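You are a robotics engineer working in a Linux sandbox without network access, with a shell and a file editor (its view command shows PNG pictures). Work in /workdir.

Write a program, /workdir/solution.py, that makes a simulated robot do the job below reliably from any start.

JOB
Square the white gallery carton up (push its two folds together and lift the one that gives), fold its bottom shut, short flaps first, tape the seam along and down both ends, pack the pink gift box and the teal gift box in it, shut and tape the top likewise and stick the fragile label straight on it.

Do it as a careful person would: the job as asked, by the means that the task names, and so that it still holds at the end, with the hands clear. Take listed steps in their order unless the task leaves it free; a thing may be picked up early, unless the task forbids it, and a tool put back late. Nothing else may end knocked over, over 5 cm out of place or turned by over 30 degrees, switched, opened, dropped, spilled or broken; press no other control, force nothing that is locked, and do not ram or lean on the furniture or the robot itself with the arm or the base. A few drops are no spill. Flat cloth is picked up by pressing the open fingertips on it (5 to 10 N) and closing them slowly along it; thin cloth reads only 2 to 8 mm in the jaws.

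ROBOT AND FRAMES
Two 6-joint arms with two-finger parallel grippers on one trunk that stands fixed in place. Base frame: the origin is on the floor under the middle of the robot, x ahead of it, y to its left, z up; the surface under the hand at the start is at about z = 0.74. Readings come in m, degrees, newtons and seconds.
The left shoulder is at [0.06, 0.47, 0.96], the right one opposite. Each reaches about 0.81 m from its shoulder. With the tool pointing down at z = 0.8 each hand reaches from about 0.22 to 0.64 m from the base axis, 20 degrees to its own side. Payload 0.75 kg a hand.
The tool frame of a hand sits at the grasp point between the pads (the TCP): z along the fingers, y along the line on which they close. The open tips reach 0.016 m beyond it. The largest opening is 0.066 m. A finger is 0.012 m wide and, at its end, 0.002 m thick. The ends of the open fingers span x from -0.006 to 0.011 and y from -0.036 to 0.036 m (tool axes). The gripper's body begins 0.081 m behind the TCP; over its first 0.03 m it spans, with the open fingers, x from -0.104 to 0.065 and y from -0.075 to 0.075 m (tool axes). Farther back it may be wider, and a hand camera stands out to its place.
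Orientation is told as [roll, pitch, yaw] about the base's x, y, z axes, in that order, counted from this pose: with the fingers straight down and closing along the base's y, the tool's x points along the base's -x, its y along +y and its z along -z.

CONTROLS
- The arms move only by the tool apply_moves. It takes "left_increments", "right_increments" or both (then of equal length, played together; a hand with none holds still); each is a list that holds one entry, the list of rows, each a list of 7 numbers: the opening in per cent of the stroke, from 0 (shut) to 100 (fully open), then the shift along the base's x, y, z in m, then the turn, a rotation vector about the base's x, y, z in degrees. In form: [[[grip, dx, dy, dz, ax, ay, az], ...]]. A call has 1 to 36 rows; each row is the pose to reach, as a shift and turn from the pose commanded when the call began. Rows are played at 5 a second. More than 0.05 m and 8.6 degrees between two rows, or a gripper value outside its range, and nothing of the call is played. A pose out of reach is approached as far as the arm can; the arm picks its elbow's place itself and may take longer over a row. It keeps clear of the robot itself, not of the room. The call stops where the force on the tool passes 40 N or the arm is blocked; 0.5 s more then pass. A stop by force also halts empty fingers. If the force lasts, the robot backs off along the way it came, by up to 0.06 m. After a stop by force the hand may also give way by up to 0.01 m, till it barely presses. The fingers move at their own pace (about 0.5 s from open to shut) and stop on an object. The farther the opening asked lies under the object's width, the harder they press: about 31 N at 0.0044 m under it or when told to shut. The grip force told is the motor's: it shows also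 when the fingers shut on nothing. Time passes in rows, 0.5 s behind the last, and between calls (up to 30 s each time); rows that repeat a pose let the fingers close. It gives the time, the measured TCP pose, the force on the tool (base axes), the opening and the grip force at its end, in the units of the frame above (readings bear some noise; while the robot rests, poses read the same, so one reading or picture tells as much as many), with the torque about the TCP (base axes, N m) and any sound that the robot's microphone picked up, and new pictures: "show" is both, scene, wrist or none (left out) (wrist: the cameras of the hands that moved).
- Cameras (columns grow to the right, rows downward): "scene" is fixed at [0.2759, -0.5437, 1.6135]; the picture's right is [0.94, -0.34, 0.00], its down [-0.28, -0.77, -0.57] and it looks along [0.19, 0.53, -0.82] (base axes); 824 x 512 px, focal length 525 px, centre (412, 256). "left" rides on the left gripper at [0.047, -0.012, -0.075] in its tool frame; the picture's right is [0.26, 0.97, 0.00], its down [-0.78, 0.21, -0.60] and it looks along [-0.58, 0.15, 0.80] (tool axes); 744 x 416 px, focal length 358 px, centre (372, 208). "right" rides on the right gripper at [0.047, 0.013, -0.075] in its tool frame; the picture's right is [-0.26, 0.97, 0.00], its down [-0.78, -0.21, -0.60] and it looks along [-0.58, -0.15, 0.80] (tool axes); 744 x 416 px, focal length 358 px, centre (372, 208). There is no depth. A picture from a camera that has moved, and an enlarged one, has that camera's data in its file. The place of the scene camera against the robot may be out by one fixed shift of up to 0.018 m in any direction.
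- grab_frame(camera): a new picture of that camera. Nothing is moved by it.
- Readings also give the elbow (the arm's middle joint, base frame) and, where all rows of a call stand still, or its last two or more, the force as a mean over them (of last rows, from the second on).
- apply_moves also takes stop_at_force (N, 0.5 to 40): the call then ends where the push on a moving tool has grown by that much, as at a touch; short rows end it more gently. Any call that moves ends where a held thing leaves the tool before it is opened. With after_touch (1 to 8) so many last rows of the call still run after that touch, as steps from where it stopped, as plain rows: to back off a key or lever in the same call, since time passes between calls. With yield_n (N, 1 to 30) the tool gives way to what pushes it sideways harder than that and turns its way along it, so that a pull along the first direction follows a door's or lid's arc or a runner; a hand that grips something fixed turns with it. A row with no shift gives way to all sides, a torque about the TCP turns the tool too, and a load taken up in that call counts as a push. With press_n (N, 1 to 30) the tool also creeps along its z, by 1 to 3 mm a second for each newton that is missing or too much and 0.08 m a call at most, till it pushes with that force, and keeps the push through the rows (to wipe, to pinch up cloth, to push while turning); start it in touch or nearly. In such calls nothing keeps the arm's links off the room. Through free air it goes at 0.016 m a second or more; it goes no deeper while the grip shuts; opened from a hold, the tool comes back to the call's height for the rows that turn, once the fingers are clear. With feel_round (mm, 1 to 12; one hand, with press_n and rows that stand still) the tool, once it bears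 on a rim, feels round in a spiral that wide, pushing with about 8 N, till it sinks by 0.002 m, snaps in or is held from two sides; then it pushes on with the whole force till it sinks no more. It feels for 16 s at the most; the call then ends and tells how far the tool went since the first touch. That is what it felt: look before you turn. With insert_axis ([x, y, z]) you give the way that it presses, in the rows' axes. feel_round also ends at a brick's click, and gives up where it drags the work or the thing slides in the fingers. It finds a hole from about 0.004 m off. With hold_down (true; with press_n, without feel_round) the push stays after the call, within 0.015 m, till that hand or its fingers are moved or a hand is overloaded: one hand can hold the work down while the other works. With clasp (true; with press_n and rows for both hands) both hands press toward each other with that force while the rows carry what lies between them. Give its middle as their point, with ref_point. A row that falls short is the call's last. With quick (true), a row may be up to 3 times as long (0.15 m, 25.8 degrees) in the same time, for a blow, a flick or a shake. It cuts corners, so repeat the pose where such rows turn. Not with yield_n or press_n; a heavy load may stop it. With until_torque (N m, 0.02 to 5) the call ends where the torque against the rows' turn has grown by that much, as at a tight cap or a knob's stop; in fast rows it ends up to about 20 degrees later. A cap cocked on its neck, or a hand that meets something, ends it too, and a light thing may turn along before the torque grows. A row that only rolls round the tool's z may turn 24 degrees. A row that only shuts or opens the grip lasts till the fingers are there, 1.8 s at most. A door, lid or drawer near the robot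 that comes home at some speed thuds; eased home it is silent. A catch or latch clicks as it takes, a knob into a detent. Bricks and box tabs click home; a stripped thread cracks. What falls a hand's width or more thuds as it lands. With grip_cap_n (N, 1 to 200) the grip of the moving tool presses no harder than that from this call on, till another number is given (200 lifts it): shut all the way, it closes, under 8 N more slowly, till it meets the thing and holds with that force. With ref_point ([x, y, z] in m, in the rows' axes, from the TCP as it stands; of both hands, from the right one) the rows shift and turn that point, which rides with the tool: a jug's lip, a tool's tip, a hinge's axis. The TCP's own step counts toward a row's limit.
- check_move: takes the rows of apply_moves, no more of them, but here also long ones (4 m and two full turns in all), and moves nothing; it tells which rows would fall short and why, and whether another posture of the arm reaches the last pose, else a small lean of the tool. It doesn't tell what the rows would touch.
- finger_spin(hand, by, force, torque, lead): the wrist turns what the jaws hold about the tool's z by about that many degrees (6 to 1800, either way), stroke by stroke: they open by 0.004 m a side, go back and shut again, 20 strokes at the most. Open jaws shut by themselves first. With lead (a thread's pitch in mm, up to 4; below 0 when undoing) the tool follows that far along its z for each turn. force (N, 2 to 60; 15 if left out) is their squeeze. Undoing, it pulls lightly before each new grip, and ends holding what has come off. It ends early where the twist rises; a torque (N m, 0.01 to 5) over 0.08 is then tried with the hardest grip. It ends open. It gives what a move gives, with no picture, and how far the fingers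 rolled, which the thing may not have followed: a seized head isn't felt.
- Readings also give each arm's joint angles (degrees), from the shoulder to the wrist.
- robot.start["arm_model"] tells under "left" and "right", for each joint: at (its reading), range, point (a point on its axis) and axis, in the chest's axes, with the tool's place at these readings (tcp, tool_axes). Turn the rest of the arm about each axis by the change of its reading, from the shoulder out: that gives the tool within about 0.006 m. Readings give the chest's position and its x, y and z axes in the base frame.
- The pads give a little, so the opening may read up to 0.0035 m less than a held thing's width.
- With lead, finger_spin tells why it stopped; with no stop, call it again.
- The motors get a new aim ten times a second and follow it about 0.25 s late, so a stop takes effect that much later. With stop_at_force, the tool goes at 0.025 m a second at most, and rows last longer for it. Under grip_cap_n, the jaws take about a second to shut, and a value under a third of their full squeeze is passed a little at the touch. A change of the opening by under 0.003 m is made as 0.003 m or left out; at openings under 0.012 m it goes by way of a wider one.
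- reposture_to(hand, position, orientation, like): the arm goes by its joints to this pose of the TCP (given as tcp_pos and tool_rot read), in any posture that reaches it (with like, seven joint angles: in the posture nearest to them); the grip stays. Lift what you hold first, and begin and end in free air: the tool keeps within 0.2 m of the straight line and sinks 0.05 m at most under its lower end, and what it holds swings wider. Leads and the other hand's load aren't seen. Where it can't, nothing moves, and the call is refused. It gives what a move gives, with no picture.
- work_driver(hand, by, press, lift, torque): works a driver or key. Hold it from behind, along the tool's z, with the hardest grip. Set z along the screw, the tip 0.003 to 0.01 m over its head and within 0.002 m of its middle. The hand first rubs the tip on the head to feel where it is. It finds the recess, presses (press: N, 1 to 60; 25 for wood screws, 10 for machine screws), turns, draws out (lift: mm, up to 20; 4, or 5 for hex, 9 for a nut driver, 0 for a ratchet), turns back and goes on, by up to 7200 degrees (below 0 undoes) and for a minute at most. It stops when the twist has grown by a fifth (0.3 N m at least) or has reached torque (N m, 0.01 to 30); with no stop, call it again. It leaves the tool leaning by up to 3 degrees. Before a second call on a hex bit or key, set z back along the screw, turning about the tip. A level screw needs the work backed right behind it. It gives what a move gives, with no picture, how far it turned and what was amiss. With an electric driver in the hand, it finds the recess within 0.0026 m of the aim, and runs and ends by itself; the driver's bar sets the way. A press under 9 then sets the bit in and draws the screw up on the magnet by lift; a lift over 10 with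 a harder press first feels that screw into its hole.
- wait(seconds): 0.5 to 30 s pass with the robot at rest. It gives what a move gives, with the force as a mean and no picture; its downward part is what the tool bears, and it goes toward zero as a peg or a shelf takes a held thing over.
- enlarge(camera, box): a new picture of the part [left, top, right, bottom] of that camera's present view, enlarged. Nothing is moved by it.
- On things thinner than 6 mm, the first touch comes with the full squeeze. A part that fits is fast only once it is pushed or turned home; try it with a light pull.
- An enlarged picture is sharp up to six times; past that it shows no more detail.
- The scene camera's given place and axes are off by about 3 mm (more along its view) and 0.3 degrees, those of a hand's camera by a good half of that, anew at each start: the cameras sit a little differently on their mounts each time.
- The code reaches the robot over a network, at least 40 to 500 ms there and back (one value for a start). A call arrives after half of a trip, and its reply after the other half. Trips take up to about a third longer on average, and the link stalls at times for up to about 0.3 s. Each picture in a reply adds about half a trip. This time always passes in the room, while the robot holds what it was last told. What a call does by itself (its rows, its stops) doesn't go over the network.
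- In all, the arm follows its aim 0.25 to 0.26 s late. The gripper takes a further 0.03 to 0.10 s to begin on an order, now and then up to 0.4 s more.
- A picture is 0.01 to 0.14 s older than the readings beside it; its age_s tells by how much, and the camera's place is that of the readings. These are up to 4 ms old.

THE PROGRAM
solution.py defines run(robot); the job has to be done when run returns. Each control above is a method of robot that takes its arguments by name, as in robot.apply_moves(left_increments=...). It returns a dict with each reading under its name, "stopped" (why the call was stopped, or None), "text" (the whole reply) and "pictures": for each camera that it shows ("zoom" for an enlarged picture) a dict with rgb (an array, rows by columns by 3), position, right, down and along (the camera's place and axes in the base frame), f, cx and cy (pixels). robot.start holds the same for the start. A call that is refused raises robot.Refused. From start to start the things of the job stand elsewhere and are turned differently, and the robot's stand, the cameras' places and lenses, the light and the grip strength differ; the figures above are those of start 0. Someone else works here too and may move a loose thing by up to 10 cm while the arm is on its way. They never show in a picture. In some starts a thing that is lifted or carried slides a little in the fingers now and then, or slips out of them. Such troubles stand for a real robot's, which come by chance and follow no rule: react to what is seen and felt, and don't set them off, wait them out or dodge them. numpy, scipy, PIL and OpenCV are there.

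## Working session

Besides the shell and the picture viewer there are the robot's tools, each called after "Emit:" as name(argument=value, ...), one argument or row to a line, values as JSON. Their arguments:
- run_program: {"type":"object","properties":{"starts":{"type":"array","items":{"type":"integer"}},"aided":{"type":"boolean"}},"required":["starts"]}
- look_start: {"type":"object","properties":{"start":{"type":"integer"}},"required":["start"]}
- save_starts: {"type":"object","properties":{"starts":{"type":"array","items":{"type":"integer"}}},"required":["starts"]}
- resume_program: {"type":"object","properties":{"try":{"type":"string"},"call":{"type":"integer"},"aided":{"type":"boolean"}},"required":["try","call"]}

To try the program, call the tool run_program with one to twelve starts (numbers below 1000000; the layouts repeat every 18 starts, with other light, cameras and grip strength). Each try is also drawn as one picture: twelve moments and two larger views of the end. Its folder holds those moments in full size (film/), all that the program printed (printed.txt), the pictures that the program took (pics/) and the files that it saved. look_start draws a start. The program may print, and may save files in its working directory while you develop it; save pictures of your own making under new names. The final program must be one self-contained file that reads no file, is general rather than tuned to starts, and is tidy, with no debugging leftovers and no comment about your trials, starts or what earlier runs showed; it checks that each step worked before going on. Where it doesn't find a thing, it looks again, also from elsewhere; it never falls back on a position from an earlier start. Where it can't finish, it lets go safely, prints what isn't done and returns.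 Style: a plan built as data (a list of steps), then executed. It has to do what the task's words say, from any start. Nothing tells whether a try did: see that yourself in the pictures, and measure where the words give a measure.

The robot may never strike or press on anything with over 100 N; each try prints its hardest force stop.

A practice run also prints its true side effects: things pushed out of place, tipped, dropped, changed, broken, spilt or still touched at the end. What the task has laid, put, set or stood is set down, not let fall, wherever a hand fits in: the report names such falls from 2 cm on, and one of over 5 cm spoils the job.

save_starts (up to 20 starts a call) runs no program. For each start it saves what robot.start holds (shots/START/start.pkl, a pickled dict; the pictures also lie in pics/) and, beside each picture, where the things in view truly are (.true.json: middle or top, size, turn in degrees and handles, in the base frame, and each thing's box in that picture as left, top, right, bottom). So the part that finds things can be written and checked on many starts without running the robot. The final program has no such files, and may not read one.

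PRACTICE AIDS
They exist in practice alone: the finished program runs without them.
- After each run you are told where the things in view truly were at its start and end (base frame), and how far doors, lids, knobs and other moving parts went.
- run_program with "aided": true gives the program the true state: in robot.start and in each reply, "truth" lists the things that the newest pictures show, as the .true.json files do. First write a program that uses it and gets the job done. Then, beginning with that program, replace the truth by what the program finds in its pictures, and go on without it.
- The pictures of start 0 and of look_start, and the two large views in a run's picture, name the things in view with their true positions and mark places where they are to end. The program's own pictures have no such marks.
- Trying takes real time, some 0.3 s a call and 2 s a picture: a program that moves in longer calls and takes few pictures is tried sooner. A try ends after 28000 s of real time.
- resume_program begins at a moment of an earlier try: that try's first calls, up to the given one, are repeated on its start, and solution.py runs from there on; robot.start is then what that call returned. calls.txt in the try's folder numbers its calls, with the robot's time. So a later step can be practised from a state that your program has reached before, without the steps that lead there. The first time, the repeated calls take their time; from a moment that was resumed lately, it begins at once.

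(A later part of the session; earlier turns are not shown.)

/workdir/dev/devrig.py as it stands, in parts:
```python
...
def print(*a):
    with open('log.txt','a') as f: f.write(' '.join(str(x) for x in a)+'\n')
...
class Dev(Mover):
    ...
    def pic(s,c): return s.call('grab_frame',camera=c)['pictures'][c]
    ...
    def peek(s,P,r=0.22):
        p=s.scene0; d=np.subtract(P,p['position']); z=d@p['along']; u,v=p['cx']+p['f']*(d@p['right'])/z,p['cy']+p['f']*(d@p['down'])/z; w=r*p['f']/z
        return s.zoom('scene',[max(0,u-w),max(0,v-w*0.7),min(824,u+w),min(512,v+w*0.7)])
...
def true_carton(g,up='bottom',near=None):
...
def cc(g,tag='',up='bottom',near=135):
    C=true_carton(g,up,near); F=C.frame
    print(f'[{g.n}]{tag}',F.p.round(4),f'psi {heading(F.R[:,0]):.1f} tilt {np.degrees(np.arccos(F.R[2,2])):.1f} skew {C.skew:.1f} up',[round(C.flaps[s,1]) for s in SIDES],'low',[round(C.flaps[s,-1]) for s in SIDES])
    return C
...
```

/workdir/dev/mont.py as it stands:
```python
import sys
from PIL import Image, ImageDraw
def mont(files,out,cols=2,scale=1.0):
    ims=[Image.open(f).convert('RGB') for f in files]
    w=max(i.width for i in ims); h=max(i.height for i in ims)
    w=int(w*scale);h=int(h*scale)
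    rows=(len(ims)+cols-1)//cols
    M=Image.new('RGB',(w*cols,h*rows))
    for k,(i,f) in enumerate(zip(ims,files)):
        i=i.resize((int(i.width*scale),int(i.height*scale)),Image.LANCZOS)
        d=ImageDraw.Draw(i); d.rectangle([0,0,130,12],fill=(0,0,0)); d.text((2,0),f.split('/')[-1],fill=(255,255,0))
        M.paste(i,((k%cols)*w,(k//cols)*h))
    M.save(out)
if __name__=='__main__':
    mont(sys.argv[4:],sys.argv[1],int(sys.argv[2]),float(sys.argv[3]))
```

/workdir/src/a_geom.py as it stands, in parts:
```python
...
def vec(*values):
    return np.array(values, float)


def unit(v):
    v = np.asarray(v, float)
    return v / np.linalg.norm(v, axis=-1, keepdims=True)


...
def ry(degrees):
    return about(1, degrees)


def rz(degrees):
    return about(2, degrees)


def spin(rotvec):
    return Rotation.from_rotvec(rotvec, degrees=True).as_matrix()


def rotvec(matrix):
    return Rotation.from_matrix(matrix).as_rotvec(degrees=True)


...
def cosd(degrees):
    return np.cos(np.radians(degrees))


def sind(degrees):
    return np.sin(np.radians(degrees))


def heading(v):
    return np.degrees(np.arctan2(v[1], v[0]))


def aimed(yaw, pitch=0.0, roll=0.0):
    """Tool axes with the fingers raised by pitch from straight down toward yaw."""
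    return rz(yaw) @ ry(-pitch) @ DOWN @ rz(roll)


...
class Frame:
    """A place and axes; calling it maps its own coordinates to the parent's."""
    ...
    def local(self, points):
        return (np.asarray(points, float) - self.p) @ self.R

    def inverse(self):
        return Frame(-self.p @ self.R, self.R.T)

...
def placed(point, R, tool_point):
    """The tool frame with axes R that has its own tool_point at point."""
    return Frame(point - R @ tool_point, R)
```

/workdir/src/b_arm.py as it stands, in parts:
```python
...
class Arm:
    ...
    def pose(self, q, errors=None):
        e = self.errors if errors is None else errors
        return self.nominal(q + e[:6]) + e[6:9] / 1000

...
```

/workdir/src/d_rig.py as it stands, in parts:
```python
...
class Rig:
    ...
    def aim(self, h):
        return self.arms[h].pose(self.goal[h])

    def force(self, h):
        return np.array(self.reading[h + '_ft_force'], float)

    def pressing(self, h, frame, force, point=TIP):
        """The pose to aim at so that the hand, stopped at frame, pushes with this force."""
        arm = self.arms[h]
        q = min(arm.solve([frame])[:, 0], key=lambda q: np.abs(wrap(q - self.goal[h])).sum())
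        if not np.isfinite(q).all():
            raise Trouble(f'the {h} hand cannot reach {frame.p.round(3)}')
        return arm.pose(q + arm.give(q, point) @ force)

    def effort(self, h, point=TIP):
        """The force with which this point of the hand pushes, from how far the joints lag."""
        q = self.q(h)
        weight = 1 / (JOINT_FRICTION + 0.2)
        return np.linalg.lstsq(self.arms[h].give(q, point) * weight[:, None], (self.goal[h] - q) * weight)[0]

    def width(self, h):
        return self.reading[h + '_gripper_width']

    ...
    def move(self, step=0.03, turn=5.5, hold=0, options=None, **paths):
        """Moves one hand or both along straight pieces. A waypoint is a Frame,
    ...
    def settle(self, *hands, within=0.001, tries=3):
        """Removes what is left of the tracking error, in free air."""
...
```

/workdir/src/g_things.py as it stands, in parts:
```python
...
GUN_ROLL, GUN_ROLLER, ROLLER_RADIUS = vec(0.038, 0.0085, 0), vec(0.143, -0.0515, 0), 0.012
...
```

View /workdir/pics/m.png

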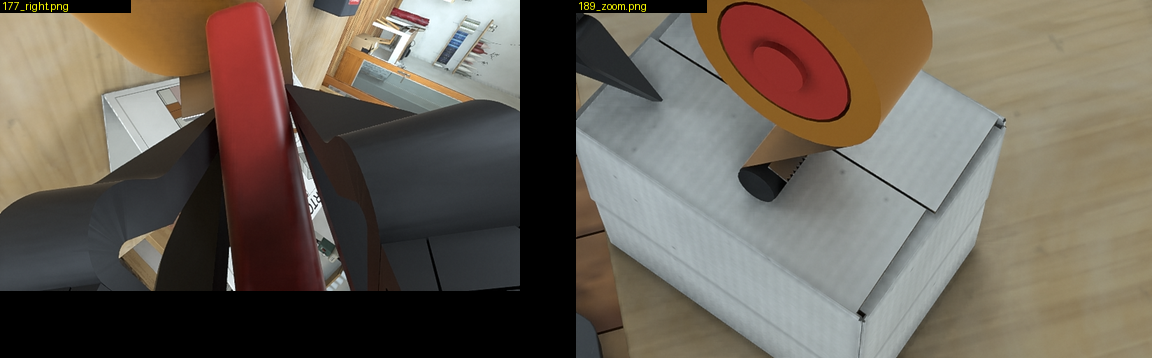

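```bash
cd /workdir; for r in 051 052 055 056 057; do echo == $r; cut -c1-190 runs/${r}*/log.txt | grep -v '^\[' | head -24; done; ls runs/056*/pics runs/053*/pics
```

```text
== 051
   roller [-126.   -1.    1.] eff [-0.2 -0.2 -0.4] gun off [-0.  0.  0.] handle [-94. -17.  -1.] ['red tape gun']
   roller [-111.    1.   -4.] eff [2.3 0.3 0.7] gun off [-1.  0.  0.] handle [-93. -18.  -1.] ['red tape gun']
   roller [-110.   -1.   44.] eff [2.1 1.1 1.1] gun off [-0.  1.  1.] handle [-93. -18.  -1.] ['red tape gun']
   roller [-103.    6.   57.] eff [-0.2 -0.6 -1.4] gun off [-1.  1.  0.] handle [-93. -17.  -0.] ['red tape gun']
TEXT 143 ['heard: rip, rip']
   roller [-15.   4.  62.] eff [-0.   0.5 -1.5] gun off [-1.  1.  0.] handle [-94. -17.  -1.] ['red tape gun']
end call 145
== 052
   roller [-14.   4.  62.] eff [-0.1  0.9 -1.3] gun off [-0.  1.  1.] handle [-93. -17.  -1.]
(110, 55, 180)
   roller [-14.   4.  62.] eff [ 0.1  1.6 -0.4] gun off [-0.  1.  0.] handle [-93. -18.   0.]
TEXT 149 ['heard: rip, rip, rip']
   roller [98.  2. 58.] eff [ 1.7  1.3 -1.8] gun off [-1.  3.  0.] handle [-94. -19.   0.]
   roller [112.   6.  41.] eff [-1.4 -1.3  3.9] gun off [-0. -0. -0.] handle [-93. -15.  -0.]
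   roller [111.   5.  -9.] eff [-2.  -1.7  2.8] gun off [ 0. -0. -0.] handle [-94. -14.  -1.]
   roller [111.   2.  -1.] eff [-2.1 -1.6  1.5] gun off [-0. -1.  1.] handle [-94. -14.   0.]
TEXT 154 ['heard: snap']
   roller [113.   0.  -0.] eff [-1.9  0.3  3. ] gun off [ 0. -1.  1.] handle [-94. -14.  -0.]
   roller [114.  -1.   3.] eff [-3.  -0.7  1. ] gun off [ 0. -2.  1.] handle [-94. -14.  -0.]
   roller [115.  -3.   7.] eff [-4.5 -2.3 -4.6] gun off [ 1. -3.  2.] handle [-93. -14.  -1.]
   roller [156.   2. -14.] eff [0.1 1.  4.5] gun off [ 0. -3.  0.] handle [-93. -13.  -1.]
end call 160
== 055
137 ready carton [0. 0. 0.] roller [-128.    1.   -6.] aim [-127.   -0.   -5.] F [-11. -12.  -3.] gun off [0. 0. 0.] handle [-93. -17.  -1.]
138 dx 0 carton [0. 0. 0.] roller [-115.    1.   -5.] aim [-116.    0.   -5.] F [-17. -19.   3.] gun off [0. 0. 0.] handle [-93. -17.  -1.]
139 dx 4 carton [0. 0. 0.] roller [-115.    3.   -4.] aim [-111.   -0.   -5.] F [-18. -19.   1.] gun off [-0. -0.  0.] handle [-94. -17.  -1.]
140 dx 8 carton [0. 0. 0.] roller [-114.    3.   -4.] aim [-107.   -0.   -5.] F [-17. -18.   2.] gun off [-0. -0.  0.] handle [-94. -18.  -1.]
141 dx 12 carton [0. 0. 0.] roller [-112.    4.   -4.] aim [-103.    0.   -5.] F [-18. -18.   2.] gun off [-0.  0.  0.] handle [-94. -18.  -1.]
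142 dx 17 carton [0. 0. 0.] roller [-109.    5.   -4.] aim [-98.   0.  -5.] F [-18. -18.   1.] gun off [-1.  1.  0.] handle [-93. -18.  -1.]
143 dx 22 carton [0. 0. 0.] roller [-106.    5.   -3.] aim [-93.   0.  -5.] F [-18. -17.   2.] gun off [-0.  2.  0.] handle [-93. -18.  -1.]
144 up carton [0. 0. 0.] roller [-105.    4.   13.] aim [-93.   0.  15.] F [  9.  16. -12.] gun off [-1.  3.  1.] handle [-93. -19.  -1.]
145 up carton [0. 0. 0.] roller [-105.    3.   29.] aim [-93.   0.  30.] F [ 10.  16. -13.] gun off [-1.  2.  0.] handle [-93. -19.  -1.]
146 up carton [0. 0. 0.] roller [-105.    3.   45.] aim [-93.  -0.  45.] F [ 11.  17. -15.] gun off [0. 2. 0.] handle [-93. -19.  -0.]
end call 147
== 056
151 lean carton [0. 0. 0.] roller [115.   3.  42.] aim [111.   2.  51.] F [-6.  9. -2.] gun off [ 0.  0. -1.] handle [-94. -14.  -1.] [101.  30.  90. -83.  79.  38.]
TEXT 152 ['heard: rip']
152 press carton [0. 0. 0.] roller [110.   7.  43.] aim [96.  8. 56.] F [ 1.  6. -1.] gun off [ 1. -2. -0.] handle [-94. -14.  -0.] [101.  30.  90. -83.  79.  36.]
TEXT 153 ['heard: rip']
153 down carton [0. 0. 0.] roller [108.   7.  24.] aim [96.  8. 36.] F [ 6. -0.  0.] gun off [ 1. -2. -0.] handle [-94. -12.  -1.] [100.  32.  91. -84.  79.  40.]
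TEXT 154 ['heard: rip']
154 down carton [0. 0. 0.] roller [107.   8.   5.] aim [96.  8. 15.] F [ 7. -1.  1.] gun off [ 1. -2.  0.] handle [-94. -12.  -1.] [100.  34.  92. -84.  79.  43.]
155 down carton [0. 0. 0.] roller [107.   8. -14.] aim [96.  9. -5.] F [ 6. -1.  0.] gun off [ 1. -2.  0.] handle [-94. -12.  -0.] [100.  36.  92. -85.  79.  45.]
157 cut carton [-1. -0.  0.] roller [106.   2.  -3.] aim [94.  5. -4.] F [ 4. -2. -9.] gun off [ 2. -5.  1.] handle [-93. -12.  -1.] [ 81.  10.  94. -51.  52.  22.]
TEXT 158 ['heard: snap']
look (-20, 40, 0)
end call 162
== 057
152 L75 f1 carton [0. 0. 0.] roller [117.   3.  28.] aim [113.   1.  38.] F [ 1. -0. -1.] gun off [-0.  0.  0.] handle [-94. -14.  -1.]
154 L75 f3 carton [0. 0. 0.] roller [112.   6.  17.] aim [108.   3.  26.] F [ 3. -0.  0.] gun off [0. 0. 1.] handle [-94. -14.  -1.]
156 L52 f8 carton [0. 0. 0.] roller [101.   8.  11.] aim [88.  8. 21.] F [ 5. -1.  1.] gun off [ 1. -3.  0.] handle [-94. -11.  -0.]
158 L63 f8 carton [0. 0. 0.] roller [102.   9.  -5.] aim [92.  8.  6.] F [ 4. -1. -0.] gun off [ 2. -4. -0.] handle [-93. -11.  -1.]
160 L75 f5 carton [0. 0. 0.] roller [106.   9. -21.] aim [103.   5. -12.] F [ 1. -1.  0.] gun off [ 2. -4.  0.] handle [-93. -10.  -1.]
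162 L75 f8 carton [-1. -0.  0.] roller [105.   9. -33.] aim [ 96.   9. -23.] F [ 5. -0.  0.] gun off [ 2. -4. -0.] handle [-93. -11.  -1.]
TEXT 163 ['heard: snap']
165 away carton [0. 0. 0.] roller [-30. 197. 153.] aim [-38. 197. 150.] F [-1. -8.  4.] gun off [ 3. -5.  0.] handle [-91. -12.  -0.]
look (-20, 40, 0)
end call 167
runs/053_start6/pics:
208_zoom.json
208_zoom.png
217_scene.json
217_scene.png
218_zoom.json
218_zoom.png
220_left.json
220_left.png
223_right.json
223_right.png
225_left.json
225_left.png
226_zoom.json
226_zoom.png

runs/056_start6/pics:
204_zoom.json
204_zoom.png
211_left.json
211_left.png
```

```bash
cd /workdir; python3 dev/mont.py pics/m.png 2 0.9 runs/053*/pics/208_zoom.png runs/056*/pics/211_left.png runs/053*/pics/223_right.png runs/051*/pics/$(ls runs/051*/pics | grep png | tail -1)
```

```text
(no output)
```

View /workdir/pics/m.png

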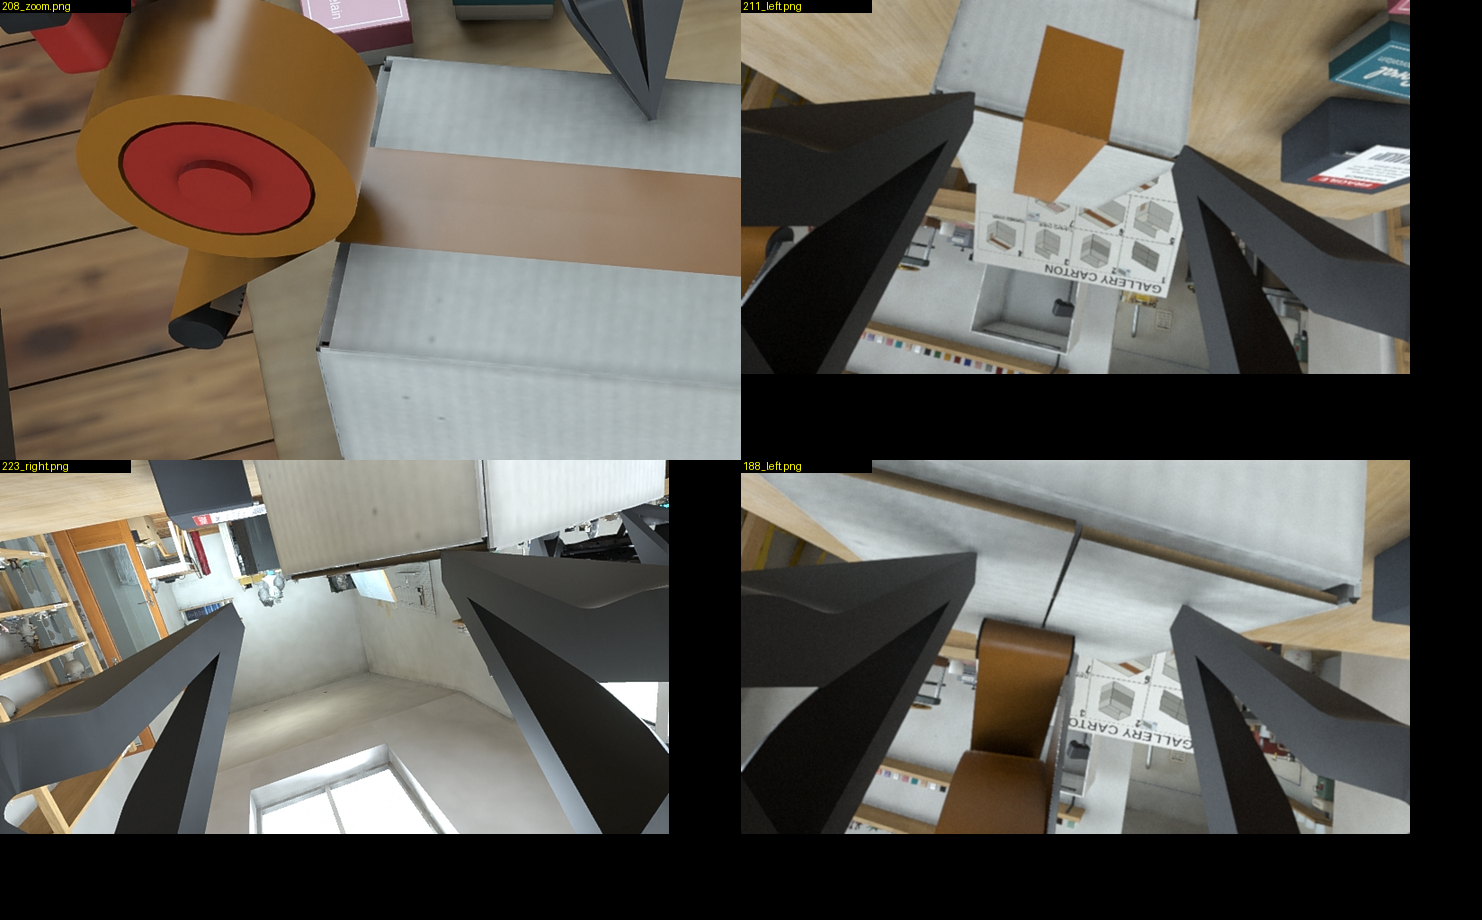

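```bash
cd /workdir; cat >> dev/devrig.py <<'E'
def true_gun(g):
    "gun frame from the truth, its roll about the handle taken from the hand"
    t=g.truth['red tape gun']; G=g.pose('right')@g.held.inverse(); c,hp=np.array(t['centre']),np.array(t['handles'][0])
    a,b=unit(G.R@vec(-0.0935,-0.017,0)),unit(hp-c); k=np.cross(a,b)
    return Frame(c,spin(np.degrees(k))@G.R)
E
cat > dev/e35.py <<'E'
def experiment(g):
    C=cc(g); F=Frame(C.frame.p,rz(heading(C.frame.R[:,0]))); g.F=F
    def gun(x,z,lean): return F@placed(vec(x,0,z),ry(lean)@np.column_stack([-Z,-X,Y]),GUN_ROLLER)@g.held
    def pr(x,z,lean,fx,fz): return g.pressing('right',gun(x,z,lean),F.R@vec(fx,0,fz),g.held.local(GUN_ROLLER))
    def show(tag):
        D=true_carton(g,near=135); G=true_gun(g); rp=g.held.local(GUN_ROLLER)
        print(g.n,tag,'carton',(F.local(D.frame.p)*1000).round(),'roller',(F.local(G(GUN_ROLLER))*1000).round(),'axis',(G.R[:,2]@F.R*57.3).round(),'aim',(F.local(g.aim('right')(rp))*1000).round(),'F',(g.force('right')@F.R).round())
    x0=-0.1155; L=-45
    g.pic('right'); g.held=true_gun(g).inverse()@g.pose('right'); print(g.held.p,rotvec(g.held.R@aimed(0,54,180).T))
    g.move(right=gun(x0-0.006,0,L),step=0.01); g.settle('right'); show('ready')
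    g.move(right=[gun(x0,0,L),pr(x0,0,L,9,0)-F.R@Y*0.005],step=0.003,hold=2); show('pressed')
    for z in (0.015,0.03,0.047): g.move(right=pr(x0,z,L,9,0)-F.R@Y*0.005,step=0.004); show('up')
    for a in (30,60,90):
        g.move(right=[pr(-0.1015-0.014*cosd(b),0.051+0.014*sind(b),L+b*0.4,7*cosd(b),-4*sind(b))-F.R@Y*0.005 for b in (a-20,a-10,a)],step=0.004,turn=3); show(f'corner {a}')
    for x,l in ((-0.06,5),(-0.02,15),(0.01,20)): g.move(right=pr(x,0.065,l,0,-4)-F.R@Y*0.003,step=0.006,turn=3); show('top')
    g.peek(F(-0.05,0,0.03),0.15)
E
dev/mk dev/e35.py 059 135 2>&1 | cut -c1-200
```

```text
dry ok
TROUBLE the right hand cannot reach [ 0.626 -0.317  0.984] (joints [ 1. nan nan nan nan nan]) [10]
```

Emit:
resume_program(
  try="059_start6",
  call=135,
  aided=true,
)

```text
start 6: the program ran to its end; ended at 402 s after 13 calls; force stops 0; side effects: pk carton back bottom is still touched; pk carton front bottom is still touched; pk gun is still touched; picture: runs/060_start6/film.png
truly, at the start (base frame, m): white gallery carton middle [0.47, -0.02, 0.742], turned -90.0 degrees; pink gift box middle [0.379, 0.22, 0.757], turned -93.0 degrees; white gallery carton inside top [0.425, -0.02, 0.813], turned -90.0 degrees; teal gift box middle [0.473, 0.229, 0.757], turned -105.0 degrees; fragile label middle [0.585, 0.26, 0.815], turned -93.0 degrees; white gallery carton front bottom flap middle [0.384, -0.02, 0.742], turned to 0.0 degrees (shut 90.0, open 0.0); white gallery carton left bottom flap middle [0.388, 0.01, 0.748], turned to 0.0 degrees (shut 90.0, open 0.0); white gallery carton back bottom flap middle [0.384, -0.16, 0.751], turned to 0.0 degrees (shut 90.0, open 0.0); label feeder middle [0.611, 0.259, 0.777], turned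 -93.0 degrees; white gallery carton right bottom flap middle [0.388, -0.19, 0.744], turned to -0.0 degrees (shut 90.0, open 0.0); white gallery carton left wall middle [0.47, 0.01, 0.748], turned to 2.0 degrees (shut 90.0, open 0.0); white gallery carton back wall middle [0.47, -0.16, 0.751], turned to 178.0 degrees (shut 90.0, open 0.0); white gallery carton right wall middle [0.47, -0.19, 0.744], turned to 2.0 degrees (shut 90.0, open 0.0); white gallery carton left top flap middle [0.552, 0.01, 0.748], turned to 0.0 degrees (shut 90.0, open 0.0); white gallery carton front top flap middle [0.556, -0.02, 0.742], turned to 0.0 degrees (shut 90.0, open 0.0); white gallery carton back top flap middle [0.556, -0.16, 0.751], turned to 0.0 degrees (shut 90.0, open 0.0)
truly, at the end (base frame, m): white gallery carton middle [0.468, -0.107, 0.861], turned 130.0 degrees; pink gift box middle [0.379, 0.22, 0.757], turned -93.0 degrees; white gallery carton inside top [0.412, -0.153, 0.906], turned 130.0 degrees; teal gift box middle [0.473, 0.229, 0.757], turned -105.0 degrees; fragile label middle [0.585, 0.26, 0.815], turned -93.0 degrees; white gallery carton right bottom flap middle [0.368, -0.101, 0.908], turned to 90.1 degrees (shut 90.0, open 0.0); white gallery carton right wall middle [0.346, -0.073, 0.861], turned to 87.9 degrees (shut 90.0, open 0.0); white gallery carton back bottom flap middle [0.382, -0.172, 0.912], turned to 90.3 degrees (shut 90.0, open 0.0); white gallery carton front bottom flap middle [0.44, -0.13, 0.912], turned to 90.4 degrees (shut 90.0, open 0.0); red tape gun middle [0.408, -0.146, 1.076], turned -51.0 degrees; white gallery carton back wall middle [0.354, -0.195, 0.861], turned to 92.1 degrees (shut 90.0, open 0.0); white gallery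 carton left bottom flap middle [0.454, -0.201, 0.908], turned to 90.0 degrees (shut 90.0, open 0.0); white gallery carton back top flap middle [0.355, -0.194, 0.775], turned to 2.0 degrees (shut 90.0, open 0.0); white gallery carton left wall middle [0.476, -0.229, 0.861], turned to 87.9 degrees (shut 90.0, open 0.0); white gallery carton left top flap middle [0.476, -0.229, 0.779], turned to 0.0 degrees (shut 90.0, open 0.0)
truly, parts that move: white gallery carton front bottom flap turns from 90 (shut) to 0 (open) degrees: 0 at the start, 0 to 90.4 on the way, 90.4 at the end; white gallery carton left bottom flap turns from 90 (shut) to 0 (open) degrees: 0 at the start, 0 to 90 on the way, 90 at the end; white gallery carton back bottom flap turns from 90 (shut) to 0 (open) degrees: 0 at the start, 0 to 90.3 on the way, 90.3 at the end; white gallery carton right bottom flap turns from 90 (shut) to 0 (open) degrees: -0 at the start, -0 to 90.1 on the way, 90.1 at the end; white gallery carton left wall turns from 90 (shut) to 0 (open) degrees: 2 at the start, 2 to 87.9 on the way, 87.9 at the end; white gallery carton back wall turns from 90 (shut) to 0 (open) degrees: 178 at the start, 92.1 to 178 on the way, 92.1 at the end; white gallery carton right wall turns from 90 (shut) to 0 (open) degrees: 2 at the start, 2 to 87.9 on the way, 87.9 at the end; white gallery carton left top flap turns from 90 (shut) to 0 (open) degrees: 0 at the start, 0 to 0 on the way, 0 at the end
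```

```bash
cd /workdir; dev/see 1 1 0.7 | cut -c1-220
```

```text
[135] [ 0.4112 -0.1509  0.861 ] psi 129.7 tilt 0.0 skew -2.1 up [90, 90, 90, 90] low [0, 2, 0, 0]
[-0.06133309 -0.01758287 -0.00614033] [-0.29785936  1.63822648  0.03834408]
137 ready carton [0. 0. 0.] roller [-122.    2.    0.] axis [-0. 57.  0.] aim [-122.   -0.   -0.] F [-15. -14.  -6.]
138 pressed carton [0. 0. 0.] roller [-114.   -4.  -13.] axis [-1. 57.  0.] aim [-88.  -5.  10.] F [ 5. 11. -6.]
139 up carton [0. 0. 0.] roller [-115.    1.   -3.] axis [-1. 57.  1.] aim [-89.  -5.  25.] F [-11.  -6. -10.]
TEXT 140 ['heard: rip']
140 up carton [0. 0. 0.] roller [-114.    1.   11.] axis [-1. 57.  1.] aim [-89.  -5.  40.] F [ -6.  -1. -10.]
TEXT 141 ['heard: rip']
141 up carton [0. 0. 0.] roller [-115.    0.   27.] axis [-1. 57.  1.] aim [-89.  -5.  58.] F [ -5.  -1. -11.]
142 corner 30 carton [0. 0. 0.] roller [-116.    1.   42.] axis [-1. 57.  2.] aim [-94.  -4.  61.] F [-15. -15.  -1.]
143 corner 60 carton [0. 0. 0.] roller [-113.    2.   49.] axis [-0. 57.  2.] aim [-97.  -2.  59.] F [-10. -14.   1.]
144 corner 90 carton [0. 0. 0.] roller [-114.    5.   53.] axis [-0. 57.  2.] aim [-104.   -1.   57.] F [ -8. -14.   2.]
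TEXT 145 ['heard: rip, rip']
145 top carton [0. 0. 0.] roller [-78.   4.  62.] axis [ 0. 57.  1.] aim [-60.   2.  57.] F [ -2. -12.   6.]
TEXT 146 ['heard: rip, rip']
146 top carton [0. 0. 0.] roller [-26.   1.  62.] axis [ 1. 57.  0.] aim [-18.   1.  57.] F [-5.  9.  0.]
TEXT 147 ['heard: rip, rip']
147 top carton [0. 0. 0.] roller [ 0. -1. 63.] axis [ 0. 57.  0.] aim [12.  1. 57.] F [-6.  9. -0.]
end call 148
```

View /workdir/pics/m.png

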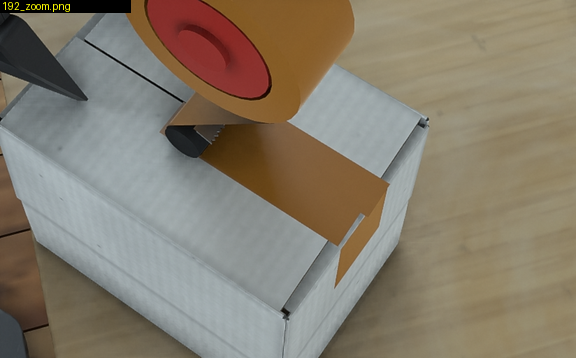

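```bash
cd /workdir
cat > dev/e36.py <<'E'
def experiment(g):
    C=cc(g); F=g.F
    def gun(x,z,lean): return F@placed(vec(x,0,z),ry(lean)@np.column_stack([-Z,-X,Y]),GUN_ROLLER)@g.held
    def pr(x,z,lean,fx,fz): return g.pressing('right',gun(x,z,lean),F.R@vec(fx,0,fz),g.held.local(GUN_ROLLER))
    def show(tag):
        D=true_carton(g,near=135); G=true_gun(g); rp=g.held.local(GUN_ROLLER)
        print(g.n,tag,'roller',(F.local(G(GUN_ROLLER))*1000).round(),'axis',(G.R[:,2]@F.R*57.3).round(),'hand',(F.local(g.pose('right')(rp))*1000).round(),'F',(g.force('right')@F.R).round(),g.width('right'))
    x0=-0.1155
    for y,fx,fz,L in ((0,3,0,-45),(0,4,-2,-45),(0,6,-3,-45),(0,4,0,-25),(8,7,-3,-45),(12,7,-3,-45),(17,7,-3,-45),(-10,7,-3,-45)):
        s=F.R@Y*(y-3)/1000
        g.move(right=gun(x0-0.006,0.005,L)+s,step=0.01)
        g.move(right=[gun(x0,0.005,L)+s,pr(x0,0.005,L,fx,fz)+s],step=0.003,hold=2); show(f'--- {y} {fx} {fz} {L}')
        g.move(right=pr(x0,0.05,L,fx,fz)+s,step=0.005); show('up')
        g.move(right=[gun(x0-0.02,0.05,L),gun(x0-0.02,0.12,L)],step=0.01); g.move(right=gun(x0-0.02,0.005,L))
    g.peek(F(-0.05,0,0.03),0.15)
E
dev/mk dev/e36.py 060 137 2>&1 | cut -c1-200
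```

```text
dry ok
```

Emit:
resume_program(
  try="060_start6",
  call=137,
  aided=true,
)

```text
start 6: the program ran to its end; ended at 463 s after 41 calls; force stops 0; side effects: pk carton back bottom is still touched; pk carton front bottom is still touched; pk gun is still touched; pk gun does not stay where it was left; picture: runs/061_start6/film.png
truly, at the start (base frame, m): white gallery carton middle [0.47, -0.02, 0.742], turned -90.0 degrees; pink gift box middle [0.379, 0.22, 0.757], turned -93.0 degrees; white gallery carton inside top [0.425, -0.02, 0.813], turned -90.0 degrees; teal gift box middle [0.473, 0.229, 0.757], turned -105.0 degrees; fragile label middle [0.585, 0.26, 0.815], turned -93.0 degrees; white gallery carton front bottom flap middle [0.384, -0.02, 0.742], turned to 0.0 degrees (shut 90.0, open 0.0); white gallery carton left bottom flap middle [0.388, 0.01, 0.748], turned to 0.0 degrees (shut 90.0, open 0.0); white gallery carton back bottom flap middle [0.384, -0.16, 0.751], turned to 0.0 degrees (shut 90.0, open 0.0); label feeder middle [0.611, 0.259, 0.777], turned -93.0 degrees; white gallery carton right bottom flap middle [0.388, -0.19, 0.744], turned to -0.0 degrees (shut 90.0, open 0.0); white gallery carton left wall middle [0.47, 0.01, 0.748], turned to 2.0 degrees (shut 90.0, open 0.0); white gallery carton back wall middle [0.47, -0.16, 0.751], turned to 178.0 degrees (shut 90.0, open 0.0); white gallery carton right wall middle [0.47, -0.19, 0.744], turned to 2.0 degrees (shut 90.0, open 0.0); white gallery carton left top flap middle [0.552, 0.01, 0.748], turned to 0.0 degrees (shut 90.0, open 0.0); white gallery carton front top flap middle [0.556, -0.02, 0.742], turned to 0.0 degrees (shut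 90.0, open 0.0); white gallery carton back top flap middle [0.556, -0.16, 0.751], turned to 0.0 degrees (shut 90.0, open 0.0)
truly, at the end (base frame, m): white gallery carton middle [0.468, -0.107, 0.861], turned 130.0 degrees; pink gift box middle [0.379, 0.22, 0.757], turned -93.0 degrees; white gallery carton inside top [0.412, -0.153, 0.906], turned 130.0 degrees; teal gift box middle [0.473, 0.229, 0.757], turned -105.0 degrees; fragile label middle [0.585, 0.26, 0.815], turned -93.0 degrees; white gallery carton right bottom flap middle [0.368, -0.101, 0.908], turned to 90.0 degrees (shut 90.0, open 0.0); white gallery carton right wall middle [0.346, -0.073, 0.861], turned to 87.9 degrees (shut 90.0, open 0.0); white gallery carton back bottom flap middle [0.381, -0.172, 0.912], turned to 90.3 degrees (shut 90.0, open 0.0); white gallery carton front bottom flap middle [0.44, -0.13, 0.912], turned to 90.3 degrees (shut 90.0, open 0.0); red tape gun middle [0.587, -0.365, 0.929], turned 130.0 degrees; white gallery carton back wall middle [0.354, -0.195, 0.861], turned to 92.1 degrees (shut 90.0, open 0.0); white gallery carton left bottom flap middle [0.454, -0.201, 0.908], turned to 90.0 degrees (shut 90.0, open 0.0); white gallery carton back top flap middle [0.355, -0.194, 0.775], turned to 2.0 degrees (shut 90.0, open 0.0); white gallery carton front top flap middle [0.468, -0.107, 0.775], turned to 0.2 degrees (shut 90.0, open 0.0); white gallery carton left wall middle [0.476, -0.229, 0.861], turned to 87.9 degrees (shut 90.0, open 0.0); white gallery carton left top flap middle [0.476, -0.229, 0.779], turned to 0.0 degrees (shut 90.0, open 0.0)
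truly, parts that move: white gallery carton front bottom flap turns from 90 (shut) to 0 (open) degrees: 0 at the start, 0 to 90.3 on the way, 90.3 at the end; white gallery carton left bottom flap turns from 90 (shut) to 0 (open) degrees: 0 at the start, 0 to 90 on the way, 90 at the end; white gallery carton back bottom flap turns from 90 (shut) to 0 (open) degrees: 0 at the start, 0 to 90.3 on the way, 90.3 at the end; white gallery carton right bottom flap turns from 90 (shut) to 0 (open) degrees: -0 at the start, -0 to 90 on the way, 90 at the end; white gallery carton left wall turns from 90 (shut) to 0 (open) degrees: 2 at the start, 2 to 87.9 on the way, 87.9 at the end; white gallery carton back wall turns from 90 (shut) to 0 (open) degrees: 178 at the start, 92.1 to 178 on the way, 92.1 at the end; white gallery carton right wall turns from 90 (shut) to 0 (open) degrees: 2 at the start, 2 to 87.9 on the way, 87.9 at the end; white gallery carton left top flap turns from 90 (shut) to 0 (open) degrees: 0 at the start, 0 to 0 on the way, 0 at the end
```

```bash
cd /workdir; dev/see 1 1 0.7 | cut -c1-220
```

```text
[137] [ 0.4112 -0.1509  0.861 ] psi 129.7 tilt 0.0 skew -2.1 up [90, 90, 90, 90] low [0, 2, 0, 0]
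139 --- 0 3 0 -45 roller [-114.   -1.    2.] axis [ 0. 57.  1.] hand [-113.   -2.    6.] F [ 1.  4. -5.] 0.0219
140 up roller [-114.    2.   44.] axis [-0. 57.  1.] hand [-112.    1.   47.] F [ -2.  -2. -11.] 0.0219
144 --- 0 4 -2 -45 roller [-114.   -0.   -3.] axis [-0. 57.  1.] hand [-112.   -1.    1.] F [-6. -1. -1.] 0.0219
145 up roller [-115.    3.   38.] axis [-1. 57.  1.] hand [-111.    3.   41.] F [ -3.  -2. -10.] 0.0219
149 --- 0 6 -3 -45 roller [-115.    1.   -8.] axis [-1. 57.  1.] hand [-110.    1.    0.] F [-3.  2. -2.] 0.022
150 up roller [-114.    5.   34.] axis [-2. 57.  1.] hand [-110.    4.   40.] F [ -4.  -2. -10.] 0.022
154 --- 0 4 0 -25 roller [-114.    0.   -3.] axis [ 0. 57.  1.] hand [-107.   -1.    4.] F [-2.  1. -4.] 0.0221
155 up roller [-116.    2.   43.] axis [-0. 57.  2.] hand [-105.    0.   50.] F [ -2.   0. -10.] 0.0222
159 --- 8 7 -3 -45 roller [-114.   10.   -9.] axis [-1. 57.  1.] hand [-108.    9.    1.] F [-1.  3. -2.] 0.0222
160 up roller [-114.   12.   32.] axis [-2. 57.  1.] hand [-108.   12.   41.] F [ -4.  -1. -11.] 0.0222
164 --- 12 7 -3 -45 roller [-114.   13.  -12.] axis [-1. 57.  1.] hand [-107.   13.   -0.] F [-4.  2. -2.] 0.0224
165 up roller [-114.   18.   29.] axis [-2. 57.  2.] hand [-106.   17.   41.] F [ -4.  -1. -10.] 0.0224
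169 --- 17 7 -3 -45 roller [-114.   16.   -8.] axis [-1. 57.  1.] hand [-106.   15.    3.] F [-3.  2. -2.] 0.0224
170 up roller [-115.   21.   28.] axis [-1. 57.  1.] hand [-106.   21.   41.] F [ -3.  -1. -11.] 0.0224
174 --- -10 7 -3 -45 roller [-116.   -9.  -11.] axis [-1. 57.  1.] hand [-108.  -11.    2.] F [ 0.  3. -2.] 0.0224
175 up roller [-116.   -5.   29.] axis [-2. 57.  2.] hand [-107.   -6.   42.] F [ -3.  -1. -11.] 0.0224
end call 178
```

```bash
cd /workdir; sed -i 's/for y,fx,fz,L in .*/for y,fx,fz,L in ((0,7,0,-45),(0,9,2,-45),(0,11,3,-45),(6,11,3,-45),(11,11,3,-45),(16,11,3,-45),(-12,11,3,-45),(0,7,0,-55),(0,11,3,-35)):/' dev/e36.py; dev/mk dev/e36.py 060 137 2>&1 | cut -c1-200
```

```text
dry ok
```

Emit:
resume_program(
  try="060_start6",
  call=137,
  aided=true,
)

```text
start 6: the program ran to its end; ended at 482 s after 46 calls; force stops 0; side effects: pk carton back bottom is still touched; pk carton front bottom is still touched; pk gun is still touched; picture: runs/062_start6/film.png
truly, at the start (base frame, m): white gallery carton middle [0.47, -0.02, 0.742], turned -90.0 degrees; pink gift box middle [0.379, 0.22, 0.757], turned -93.0 degrees; white gallery carton inside top [0.425, -0.02, 0.813], turned -90.0 degrees; teal gift box middle [0.473, 0.229, 0.757], turned -105.0 degrees; fragile label middle [0.585, 0.26, 0.815], turned -93.0 degrees; white gallery carton front bottom flap middle [0.384, -0.02, 0.742], turned to 0.0 degrees (shut 90.0, open 0.0); white gallery carton left bottom flap middle [0.388, 0.01, 0.748], turned to 0.0 degrees (shut 90.0, open 0.0); white gallery carton back bottom flap middle [0.384, -0.16, 0.751], turned to 0.0 degrees (shut 90.0, open 0.0); label feeder middle [0.611, 0.259,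 0.777], turned -93.0 degrees; white gallery carton right bottom flap middle [0.388, -0.19, 0.744], turned to -0.0 degrees (shut 90.0, open 0.0); white gallery carton left wall middle [0.47, 0.01, 0.748], turned to 2.0 degrees (shut 90.0, open 0.0); white gallery carton back wall middle [0.47, -0.16, 0.751], turned to 178.0 degrees (shut 90.0, open 0.0); white gallery carton right wall middle [0.47, -0.19, 0.744], turned to 2.0 degrees (shut 90.0, open 0.0); white gallery carton left top flap middle [0.552, 0.01, 0.748], turned to 0.0 degrees (shut 90.0, open 0.0); white gallery carton front top flap middle [0.556, -0.02, 0.742], turned to 0.0 degrees (shut 90.0, open 0.0); white gallery carton back top flap middle [0.556, -0.16, 0.751], turned to 0.0 degrees (shut 90.0, open 0.0)
truly, at the end (base frame, m): white gallery carton middle [0.467, -0.107, 0.861], turned 130.0 degrees; pink gift box middle [0.379, 0.22, 0.757], turned -93.0 degrees; white gallery carton inside top [0.412, -0.153, 0.906], turned 130.0 degrees; teal gift box middle [0.473, 0.229, 0.757], turned -105.0 degrees; fragile label middle [0.585, 0.26, 0.815], turned -93.0 degrees; white gallery carton right bottom flap middle [0.367, -0.101, 0.908], turned to 90.0 degrees (shut 90.0, open 0.0); white gallery carton right wall middle [0.345, -0.073, 0.861], turned to 87.9 degrees (shut 90.0, open 0.0); white gallery carton back bottom flap middle [0.381, -0.172, 0.912], turned to 90.3 degrees (shut 90.0, open 0.0); white gallery carton front bottom flap middle [0.44, -0.13, 0.912], turned to 90.3 degrees (shut 90.0, open 0.0); red tape gun middle [0.579, -0.357, 0.948], turned 129.0 degrees; white gallery carton back wall middle [0.354, -0.195, 0.861], turned to 92.1 degrees (shut 90.0, open 0.0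); white gallery carton left bottom flap middle [0.454, -0.201, 0.908], turned to 90.0 degrees (shut 90.0, open 0.0); white gallery carton back top flap middle [0.355, -0.194, 0.775], turned to 2.2 degrees (shut 90.0, open 0.0); white gallery carton front top flap middle [0.467, -0.107, 0.775], turned to -0.1 degrees (shut 90.0, open 0.0); white gallery carton left wall middle [0.475, -0.23, 0.861], turned to 87.9 degrees (shut 90.0, open 0.0); white gallery carton left top flap middle [0.475, -0.23, 0.779], turned to 0.0 degrees (shut 90.0, open 0.0)
truly, parts that move: white gallery carton front bottom flap turns from 90 (shut) to 0 (open) degrees: 0 at the start, 0 to 90.3 on the way, 90.3 at the end; white gallery carton left bottom flap turns from 90 (shut) to 0 (open) degrees: 0 at the start, 0 to 90 on the way, 90 at the end; white gallery carton back bottom flap turns from 90 (shut) to 0 (open) degrees: 0 at the start, 0 to 90.3 on the way, 90.3 at the end; white gallery carton right bottom flap turns from 90 (shut) to 0 (open) degrees: -0 at the start, -0 to 90 on the way, 90 at the end; white gallery carton left wall turns from 90 (shut) to 0 (open) degrees: 2 at the start, 2 to 87.9 on the way, 87.9 at the end; white gallery carton back wall turns from 90 (shut) to 0 (open) degrees: 178 at the start, 92.1 to 178 on the way, 92.1 at the end; white gallery carton right wall turns from 90 (shut) to 0 (open) degrees: 2 at the start, 2 to 87.9 on the way, 87.9 at the end; white gallery carton left top flap turns from 90 (shut) to 0 (open) degrees: 0 at the start, 0 to 0 on the way, 0 at the end
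```

```bash
cd /workdir; dev/see 1 1 0.7 | cut -c1-220
```

```text
[137] [ 0.4112 -0.1509  0.861 ] psi 129.7 tilt 0.0 skew -2.1 up [90, 90, 90, 90] low [0, 2, 0, 0]
TEXT 139 ['heard: rip']
139 --- 0 7 0 -45 roller [-115.   -2.   -3.] axis [-0. 57.  1.] hand [-107.   -2.    9.] F [-5.  1. -1.] 0.0224
140 up roller [-115.    3.   35.] axis [-1. 57.  1.] hand [-105.    1.   49.] F [ -4.  -1. -11.] 0.0227
TEXT 141 ['heard: snap']
144 --- 0 9 2 -45 roller [-115.   -3.   -5.] axis [-0. 57.  0.] hand [-103.   -3.   13.] F [-14.  -8.  -8.] 0.0232
TEXT 145 ['heard: rip, rip']
145 up roller [-114.   -1.   37.] axis [-1. 57.  1.] hand [-102.   -1.   54.] F [ -6.  -1. -11.] 0.0232
TEXT 148 ['heard: snap']
149 --- 0 11 3 -45 roller [-114.   -2.   -4.] axis [-0. 57.  0.] hand [-101.   -3.   16.] F [-15.  -7.  -9.] 0.0236
TEXT 150 ['heard: rip']
150 up roller [-115.    2.   34.] axis [-2. 57.  2.] hand [-96.   0.  60.] F [ -7.  -2. -11.] 0.0248
TEXT 154 ['heard: snap']
154 --- 6 11 3 -45 roller [-114.    3.   -8.] axis [-0. 57.  0.] hand [-97.   4.  18.] F [-11.  -5.  -8.] 0.0248
155 up roller [-114.    5.   33.] axis [-1. 57.  1.] hand [-96.   5.  59.] F [ -8.  -2. -10.] 0.0248
159 --- 11 11 3 -45 roller [-116.    6.  -10.] axis [-0. 57. -0.] hand [-97.   8.  19.] F [-10.  -4.  -8.] 0.0248
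160 up roller [-115.    8.   32.] axis [-0. 57.  0.] hand [-96.  11.  59.] F [ -7.  -0. -11.] 0.0249
164 --- 16 11 3 -45 roller [-115.   10.   -9.] axis [-0. 57. -1.] hand [-97.  13.  18.] F [-10.  -4. -10.] 0.0249
165 up roller [-114.   14.   31.] axis [-1. 57.  0.] hand [-96.  17.  58.] F [ -8.   0. -10.] 0.0249
169 --- -12 11 3 -45 roller [-114.  -16.  -10.] axis [-0. 57. -0.] hand [-98. -15.  16.] F [-10.  -5. -10.] 0.0249
TEXT 170 ['heard: rip']
170 up roller [-114.  -14.   31.] axis [-1. 57.  0.] hand [-97. -12.  59.] F [ -7.  -2. -12.] 0.025
TEXT 173 ['heard: snap']
174 --- 0 7 0 -55 roller [-115.   -4.  -22.] axis [-0. 57.  0.] hand [-103.   -0.    7.] F [ 1.  4. -4.] 0.0248
175 up roller [-115.   -5.   22.] axis [-0. 57. -0.] hand [-102.   -0.   52.] F [ -2.  -1. -11.] 0.0248
179 --- 0 11 3 -35 roller [-115.   -6.   -8.] axis [ 0. 57. -0.] hand [-94.  -4.  17.] F [-18. -13.  -5.] 0.0249
TEXT 180 ['heard: rip, rip']
180 up roller [-115.   -4.   33.] axis [-0. 57. -0.] hand [-92.  -1.  59.] F [ -7.  -2. -11.] 0.0253
TEXT 182 ['heard: snap']
end call 183
```

View /workdir/pics/m.png

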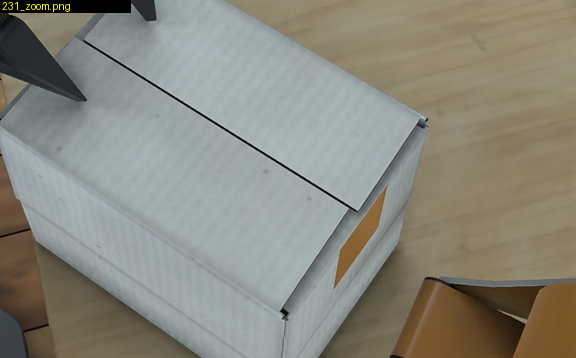

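```bash
cd /workdir
cat > dev/e36.py <<'E'
def experiment(g):
    C=cc(g); F=g.F
    def gun(x,z,lean): return F@placed(vec(x,0,z),ry(lean)@np.column_stack([-Z,-X,Y]),GUN_ROLLER)@g.held
    def pr(x,z,lean,fx,fz): return g.pressing('right',gun(x,z,lean),F.R@vec(fx,0,fz),g.held.local(GUN_ROLLER))
    def show(tag):
        G=true_gun(g); rp=g.held.local(GUN_ROLLER); N=g.pose('right')@g.held.inverse()
        print(g.n,tag,'roller',(F.local(G(GUN_ROLLER))*1000).round(),'twist',rotvec(N.R.T@G.R).round(1),'shift',(N.local(G(-0.055,-0.017,0))*1000).round(),'eff',(g.effort('right',rp)@F.R).round(1),g.width('right'),g.reading['right_gripper_force'])
    x0=-0.1155; L=-45
    for fx in (0,3,6,9,12,15,18,21,10,0):
        g.move(right=pr(x0,0.015+fx*0.001,L,fx,0),step=0.003,hold=3); show(f'wall {fx}')
    g.move(right=[gun(x0-0.02,0.02,L),gun(x0-0.02,0.12,L),gun(-0.05,0.12,-35)],step=0.01); show('free')
    g.move(right=gun(-0.05,0.08,-35),step=0.01); show('free')
    for f in (0,3,6,9,12,15,18,0):
        g.move(right=pr(-0.05-f*0.001,0.065,-35,0,-f),step=0.003,hold=3); show(f'top {f}')
    g.move(right=gun(-0.05,0.12,-35),step=0.01); show('free'); g.pic('right')
    g.peek(F(-0.05,0,0.1),0.2)
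E
dev/mk dev/e36.py 060 137 2>&1 | cut -c1-200
```

```text
dry ok
```

Emit:
resume_program(
  try="060_start6",
  call=137,
  aided=true,
)

```text
start 6: the program ran to its end; ended at 424 s after 23 calls; force stops 0; side effects: pk carton back bottom is still touched; pk carton front bottom is still touched; pk gun is still touched; picture: runs/063_start6/film.png
truly, at the start (base frame, m): white gallery carton middle [0.47, -0.02, 0.742], turned -90.0 degrees; pink gift box middle [0.379, 0.22, 0.757], turned -93.0 degrees; white gallery carton inside top [0.425, -0.02, 0.813], turned -90.0 degrees; teal gift box middle [0.473, 0.229, 0.757], turned -105.0 degrees; fragile label middle [0.585, 0.26, 0.815], turned -93.0 degrees; white gallery carton front bottom flap middle [0.384, -0.02, 0.742], turned to 0.0 degrees (shut 90.0, open 0.0); white gallery carton left bottom flap middle [0.388, 0.01, 0.748], turned to 0.0 degrees (shut 90.0, open 0.0); white gallery carton back bottom flap middle [0.384, -0.16, 0.751], turned to 0.0 degrees (shut 90.0, open 0.0); label feeder middle [0.611, 0.259, 0.777], turned -93.0 degrees; white gallery carton right bottom flap middle [0.388, -0.19, 0.744], turned to -0.0 degrees (shut 90.0, open 0.0); white gallery carton left wall middle [0.47, 0.01, 0.748], turned to 2.0 degrees (shut 90.0, open 0.0); white gallery carton back wall middle [0.47, -0.16, 0.751], turned to 178.0 degrees (shut 90.0, open 0.0); white gallery carton right wall middle [0.47, -0.19, 0.744], turned to 2.0 degrees (shut 90.0, open 0.0); white gallery carton left top flap middle [0.552, 0.01, 0.748], turned to 0.0 degrees (shut 90.0, open 0.0); white gallery carton front top flap middle [0.556, -0.02, 0.742], turned to 0.0 degrees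 (shut 90.0, open 0.0); white gallery carton back top flap middle [0.556, -0.16, 0.751], turned to 0.0 degrees (shut 90.0, open 0.0)
truly, at the end (base frame, m): white gallery carton middle [0.467, -0.107, 0.861], turned 130.0 degrees; pink gift box middle [0.379, 0.22, 0.757], turned -93.0 degrees; white gallery carton inside top [0.412, -0.153, 0.906], turned 130.0 degrees; teal gift box middle [0.473, 0.229, 0.757], turned -105.0 degrees; fragile label middle [0.585, 0.26, 0.815], turned -93.0 degrees; white gallery carton right bottom flap middle [0.367, -0.101, 0.908], turned to 90.4 degrees (shut 90.0, open 0.0); white gallery carton right wall middle [0.345, -0.073, 0.861], turned to 88.0 degrees (shut 90.0, open 0.0); white gallery carton back bottom flap middle [0.381, -0.173, 0.912], turned to 90.4 degrees (shut 90.0, open 0.0); white gallery carton front bottom flap middle [0.44, -0.13, 0.912], turned to 90.4 degrees (shut 90.0, open 0.0); red tape gun middle [0.513, -0.287, 1.057], turned 128.0 degrees; white gallery carton back wall middle [0.353, -0.195, 0.861], turned to 92.0 degrees (shut 90.0, open 0.0); white gallery carton left bottom flap middle [0.453, -0.202, 0.908], turned to 90.4 degrees (shut 90.0, open 0.0); white gallery carton back top flap middle [0.355, -0.194, 0.775], turned to 2.3 degrees (shut 90.0, open 0.0); white gallery carton front top flap middle [0.467, -0.107, 0.775], turned to -0.1 degrees (shut 90.0, open 0.0); white gallery carton left wall middle [0.475, -0.23, 0.861], turned to 88.0 degrees (shut 90.0, open 0.0); white gallery carton left top flap middle [0.475, -0.23, 0.779], turned to 0.0 degrees (shut 90.0, open 0.0)
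truly, parts that move: white gallery carton front bottom flap turns from 90 (shut) to 0 (open) degrees: 0 at the start, 0 to 90.4 on the way, 90.4 at the end; white gallery carton left bottom flap turns from 90 (shut) to 0 (open) degrees: 0 at the start, 0 to 90.4 on the way, 90.4 at the end; white gallery carton back bottom flap turns from 90 (shut) to 0 (open) degrees: 0 at the start, 0 to 90.4 on the way, 90.4 at the end; white gallery carton right bottom flap turns from 90 (shut) to 0 (open) degrees: -0 at the start, -0 to 90.4 on the way, 90.4 at the end; white gallery carton left wall turns from 90 (shut) to 0 (open) degrees: 2 at the start, 2 to 88 on the way, 88 at the end; white gallery carton back wall turns from 90 (shut) to 0 (open) degrees: 178 at the start, 92 to 178 on the way, 92 at the end; white gallery carton right wall turns from 90 (shut) to 0 (open) degrees: 2 at the start, 2 to 88 on the way, 88 at the end; white gallery carton left top flap turns from 90 (shut) to 0 (open) degrees: 0 at the start, 0 to 0 on the way, 0 at the end
```

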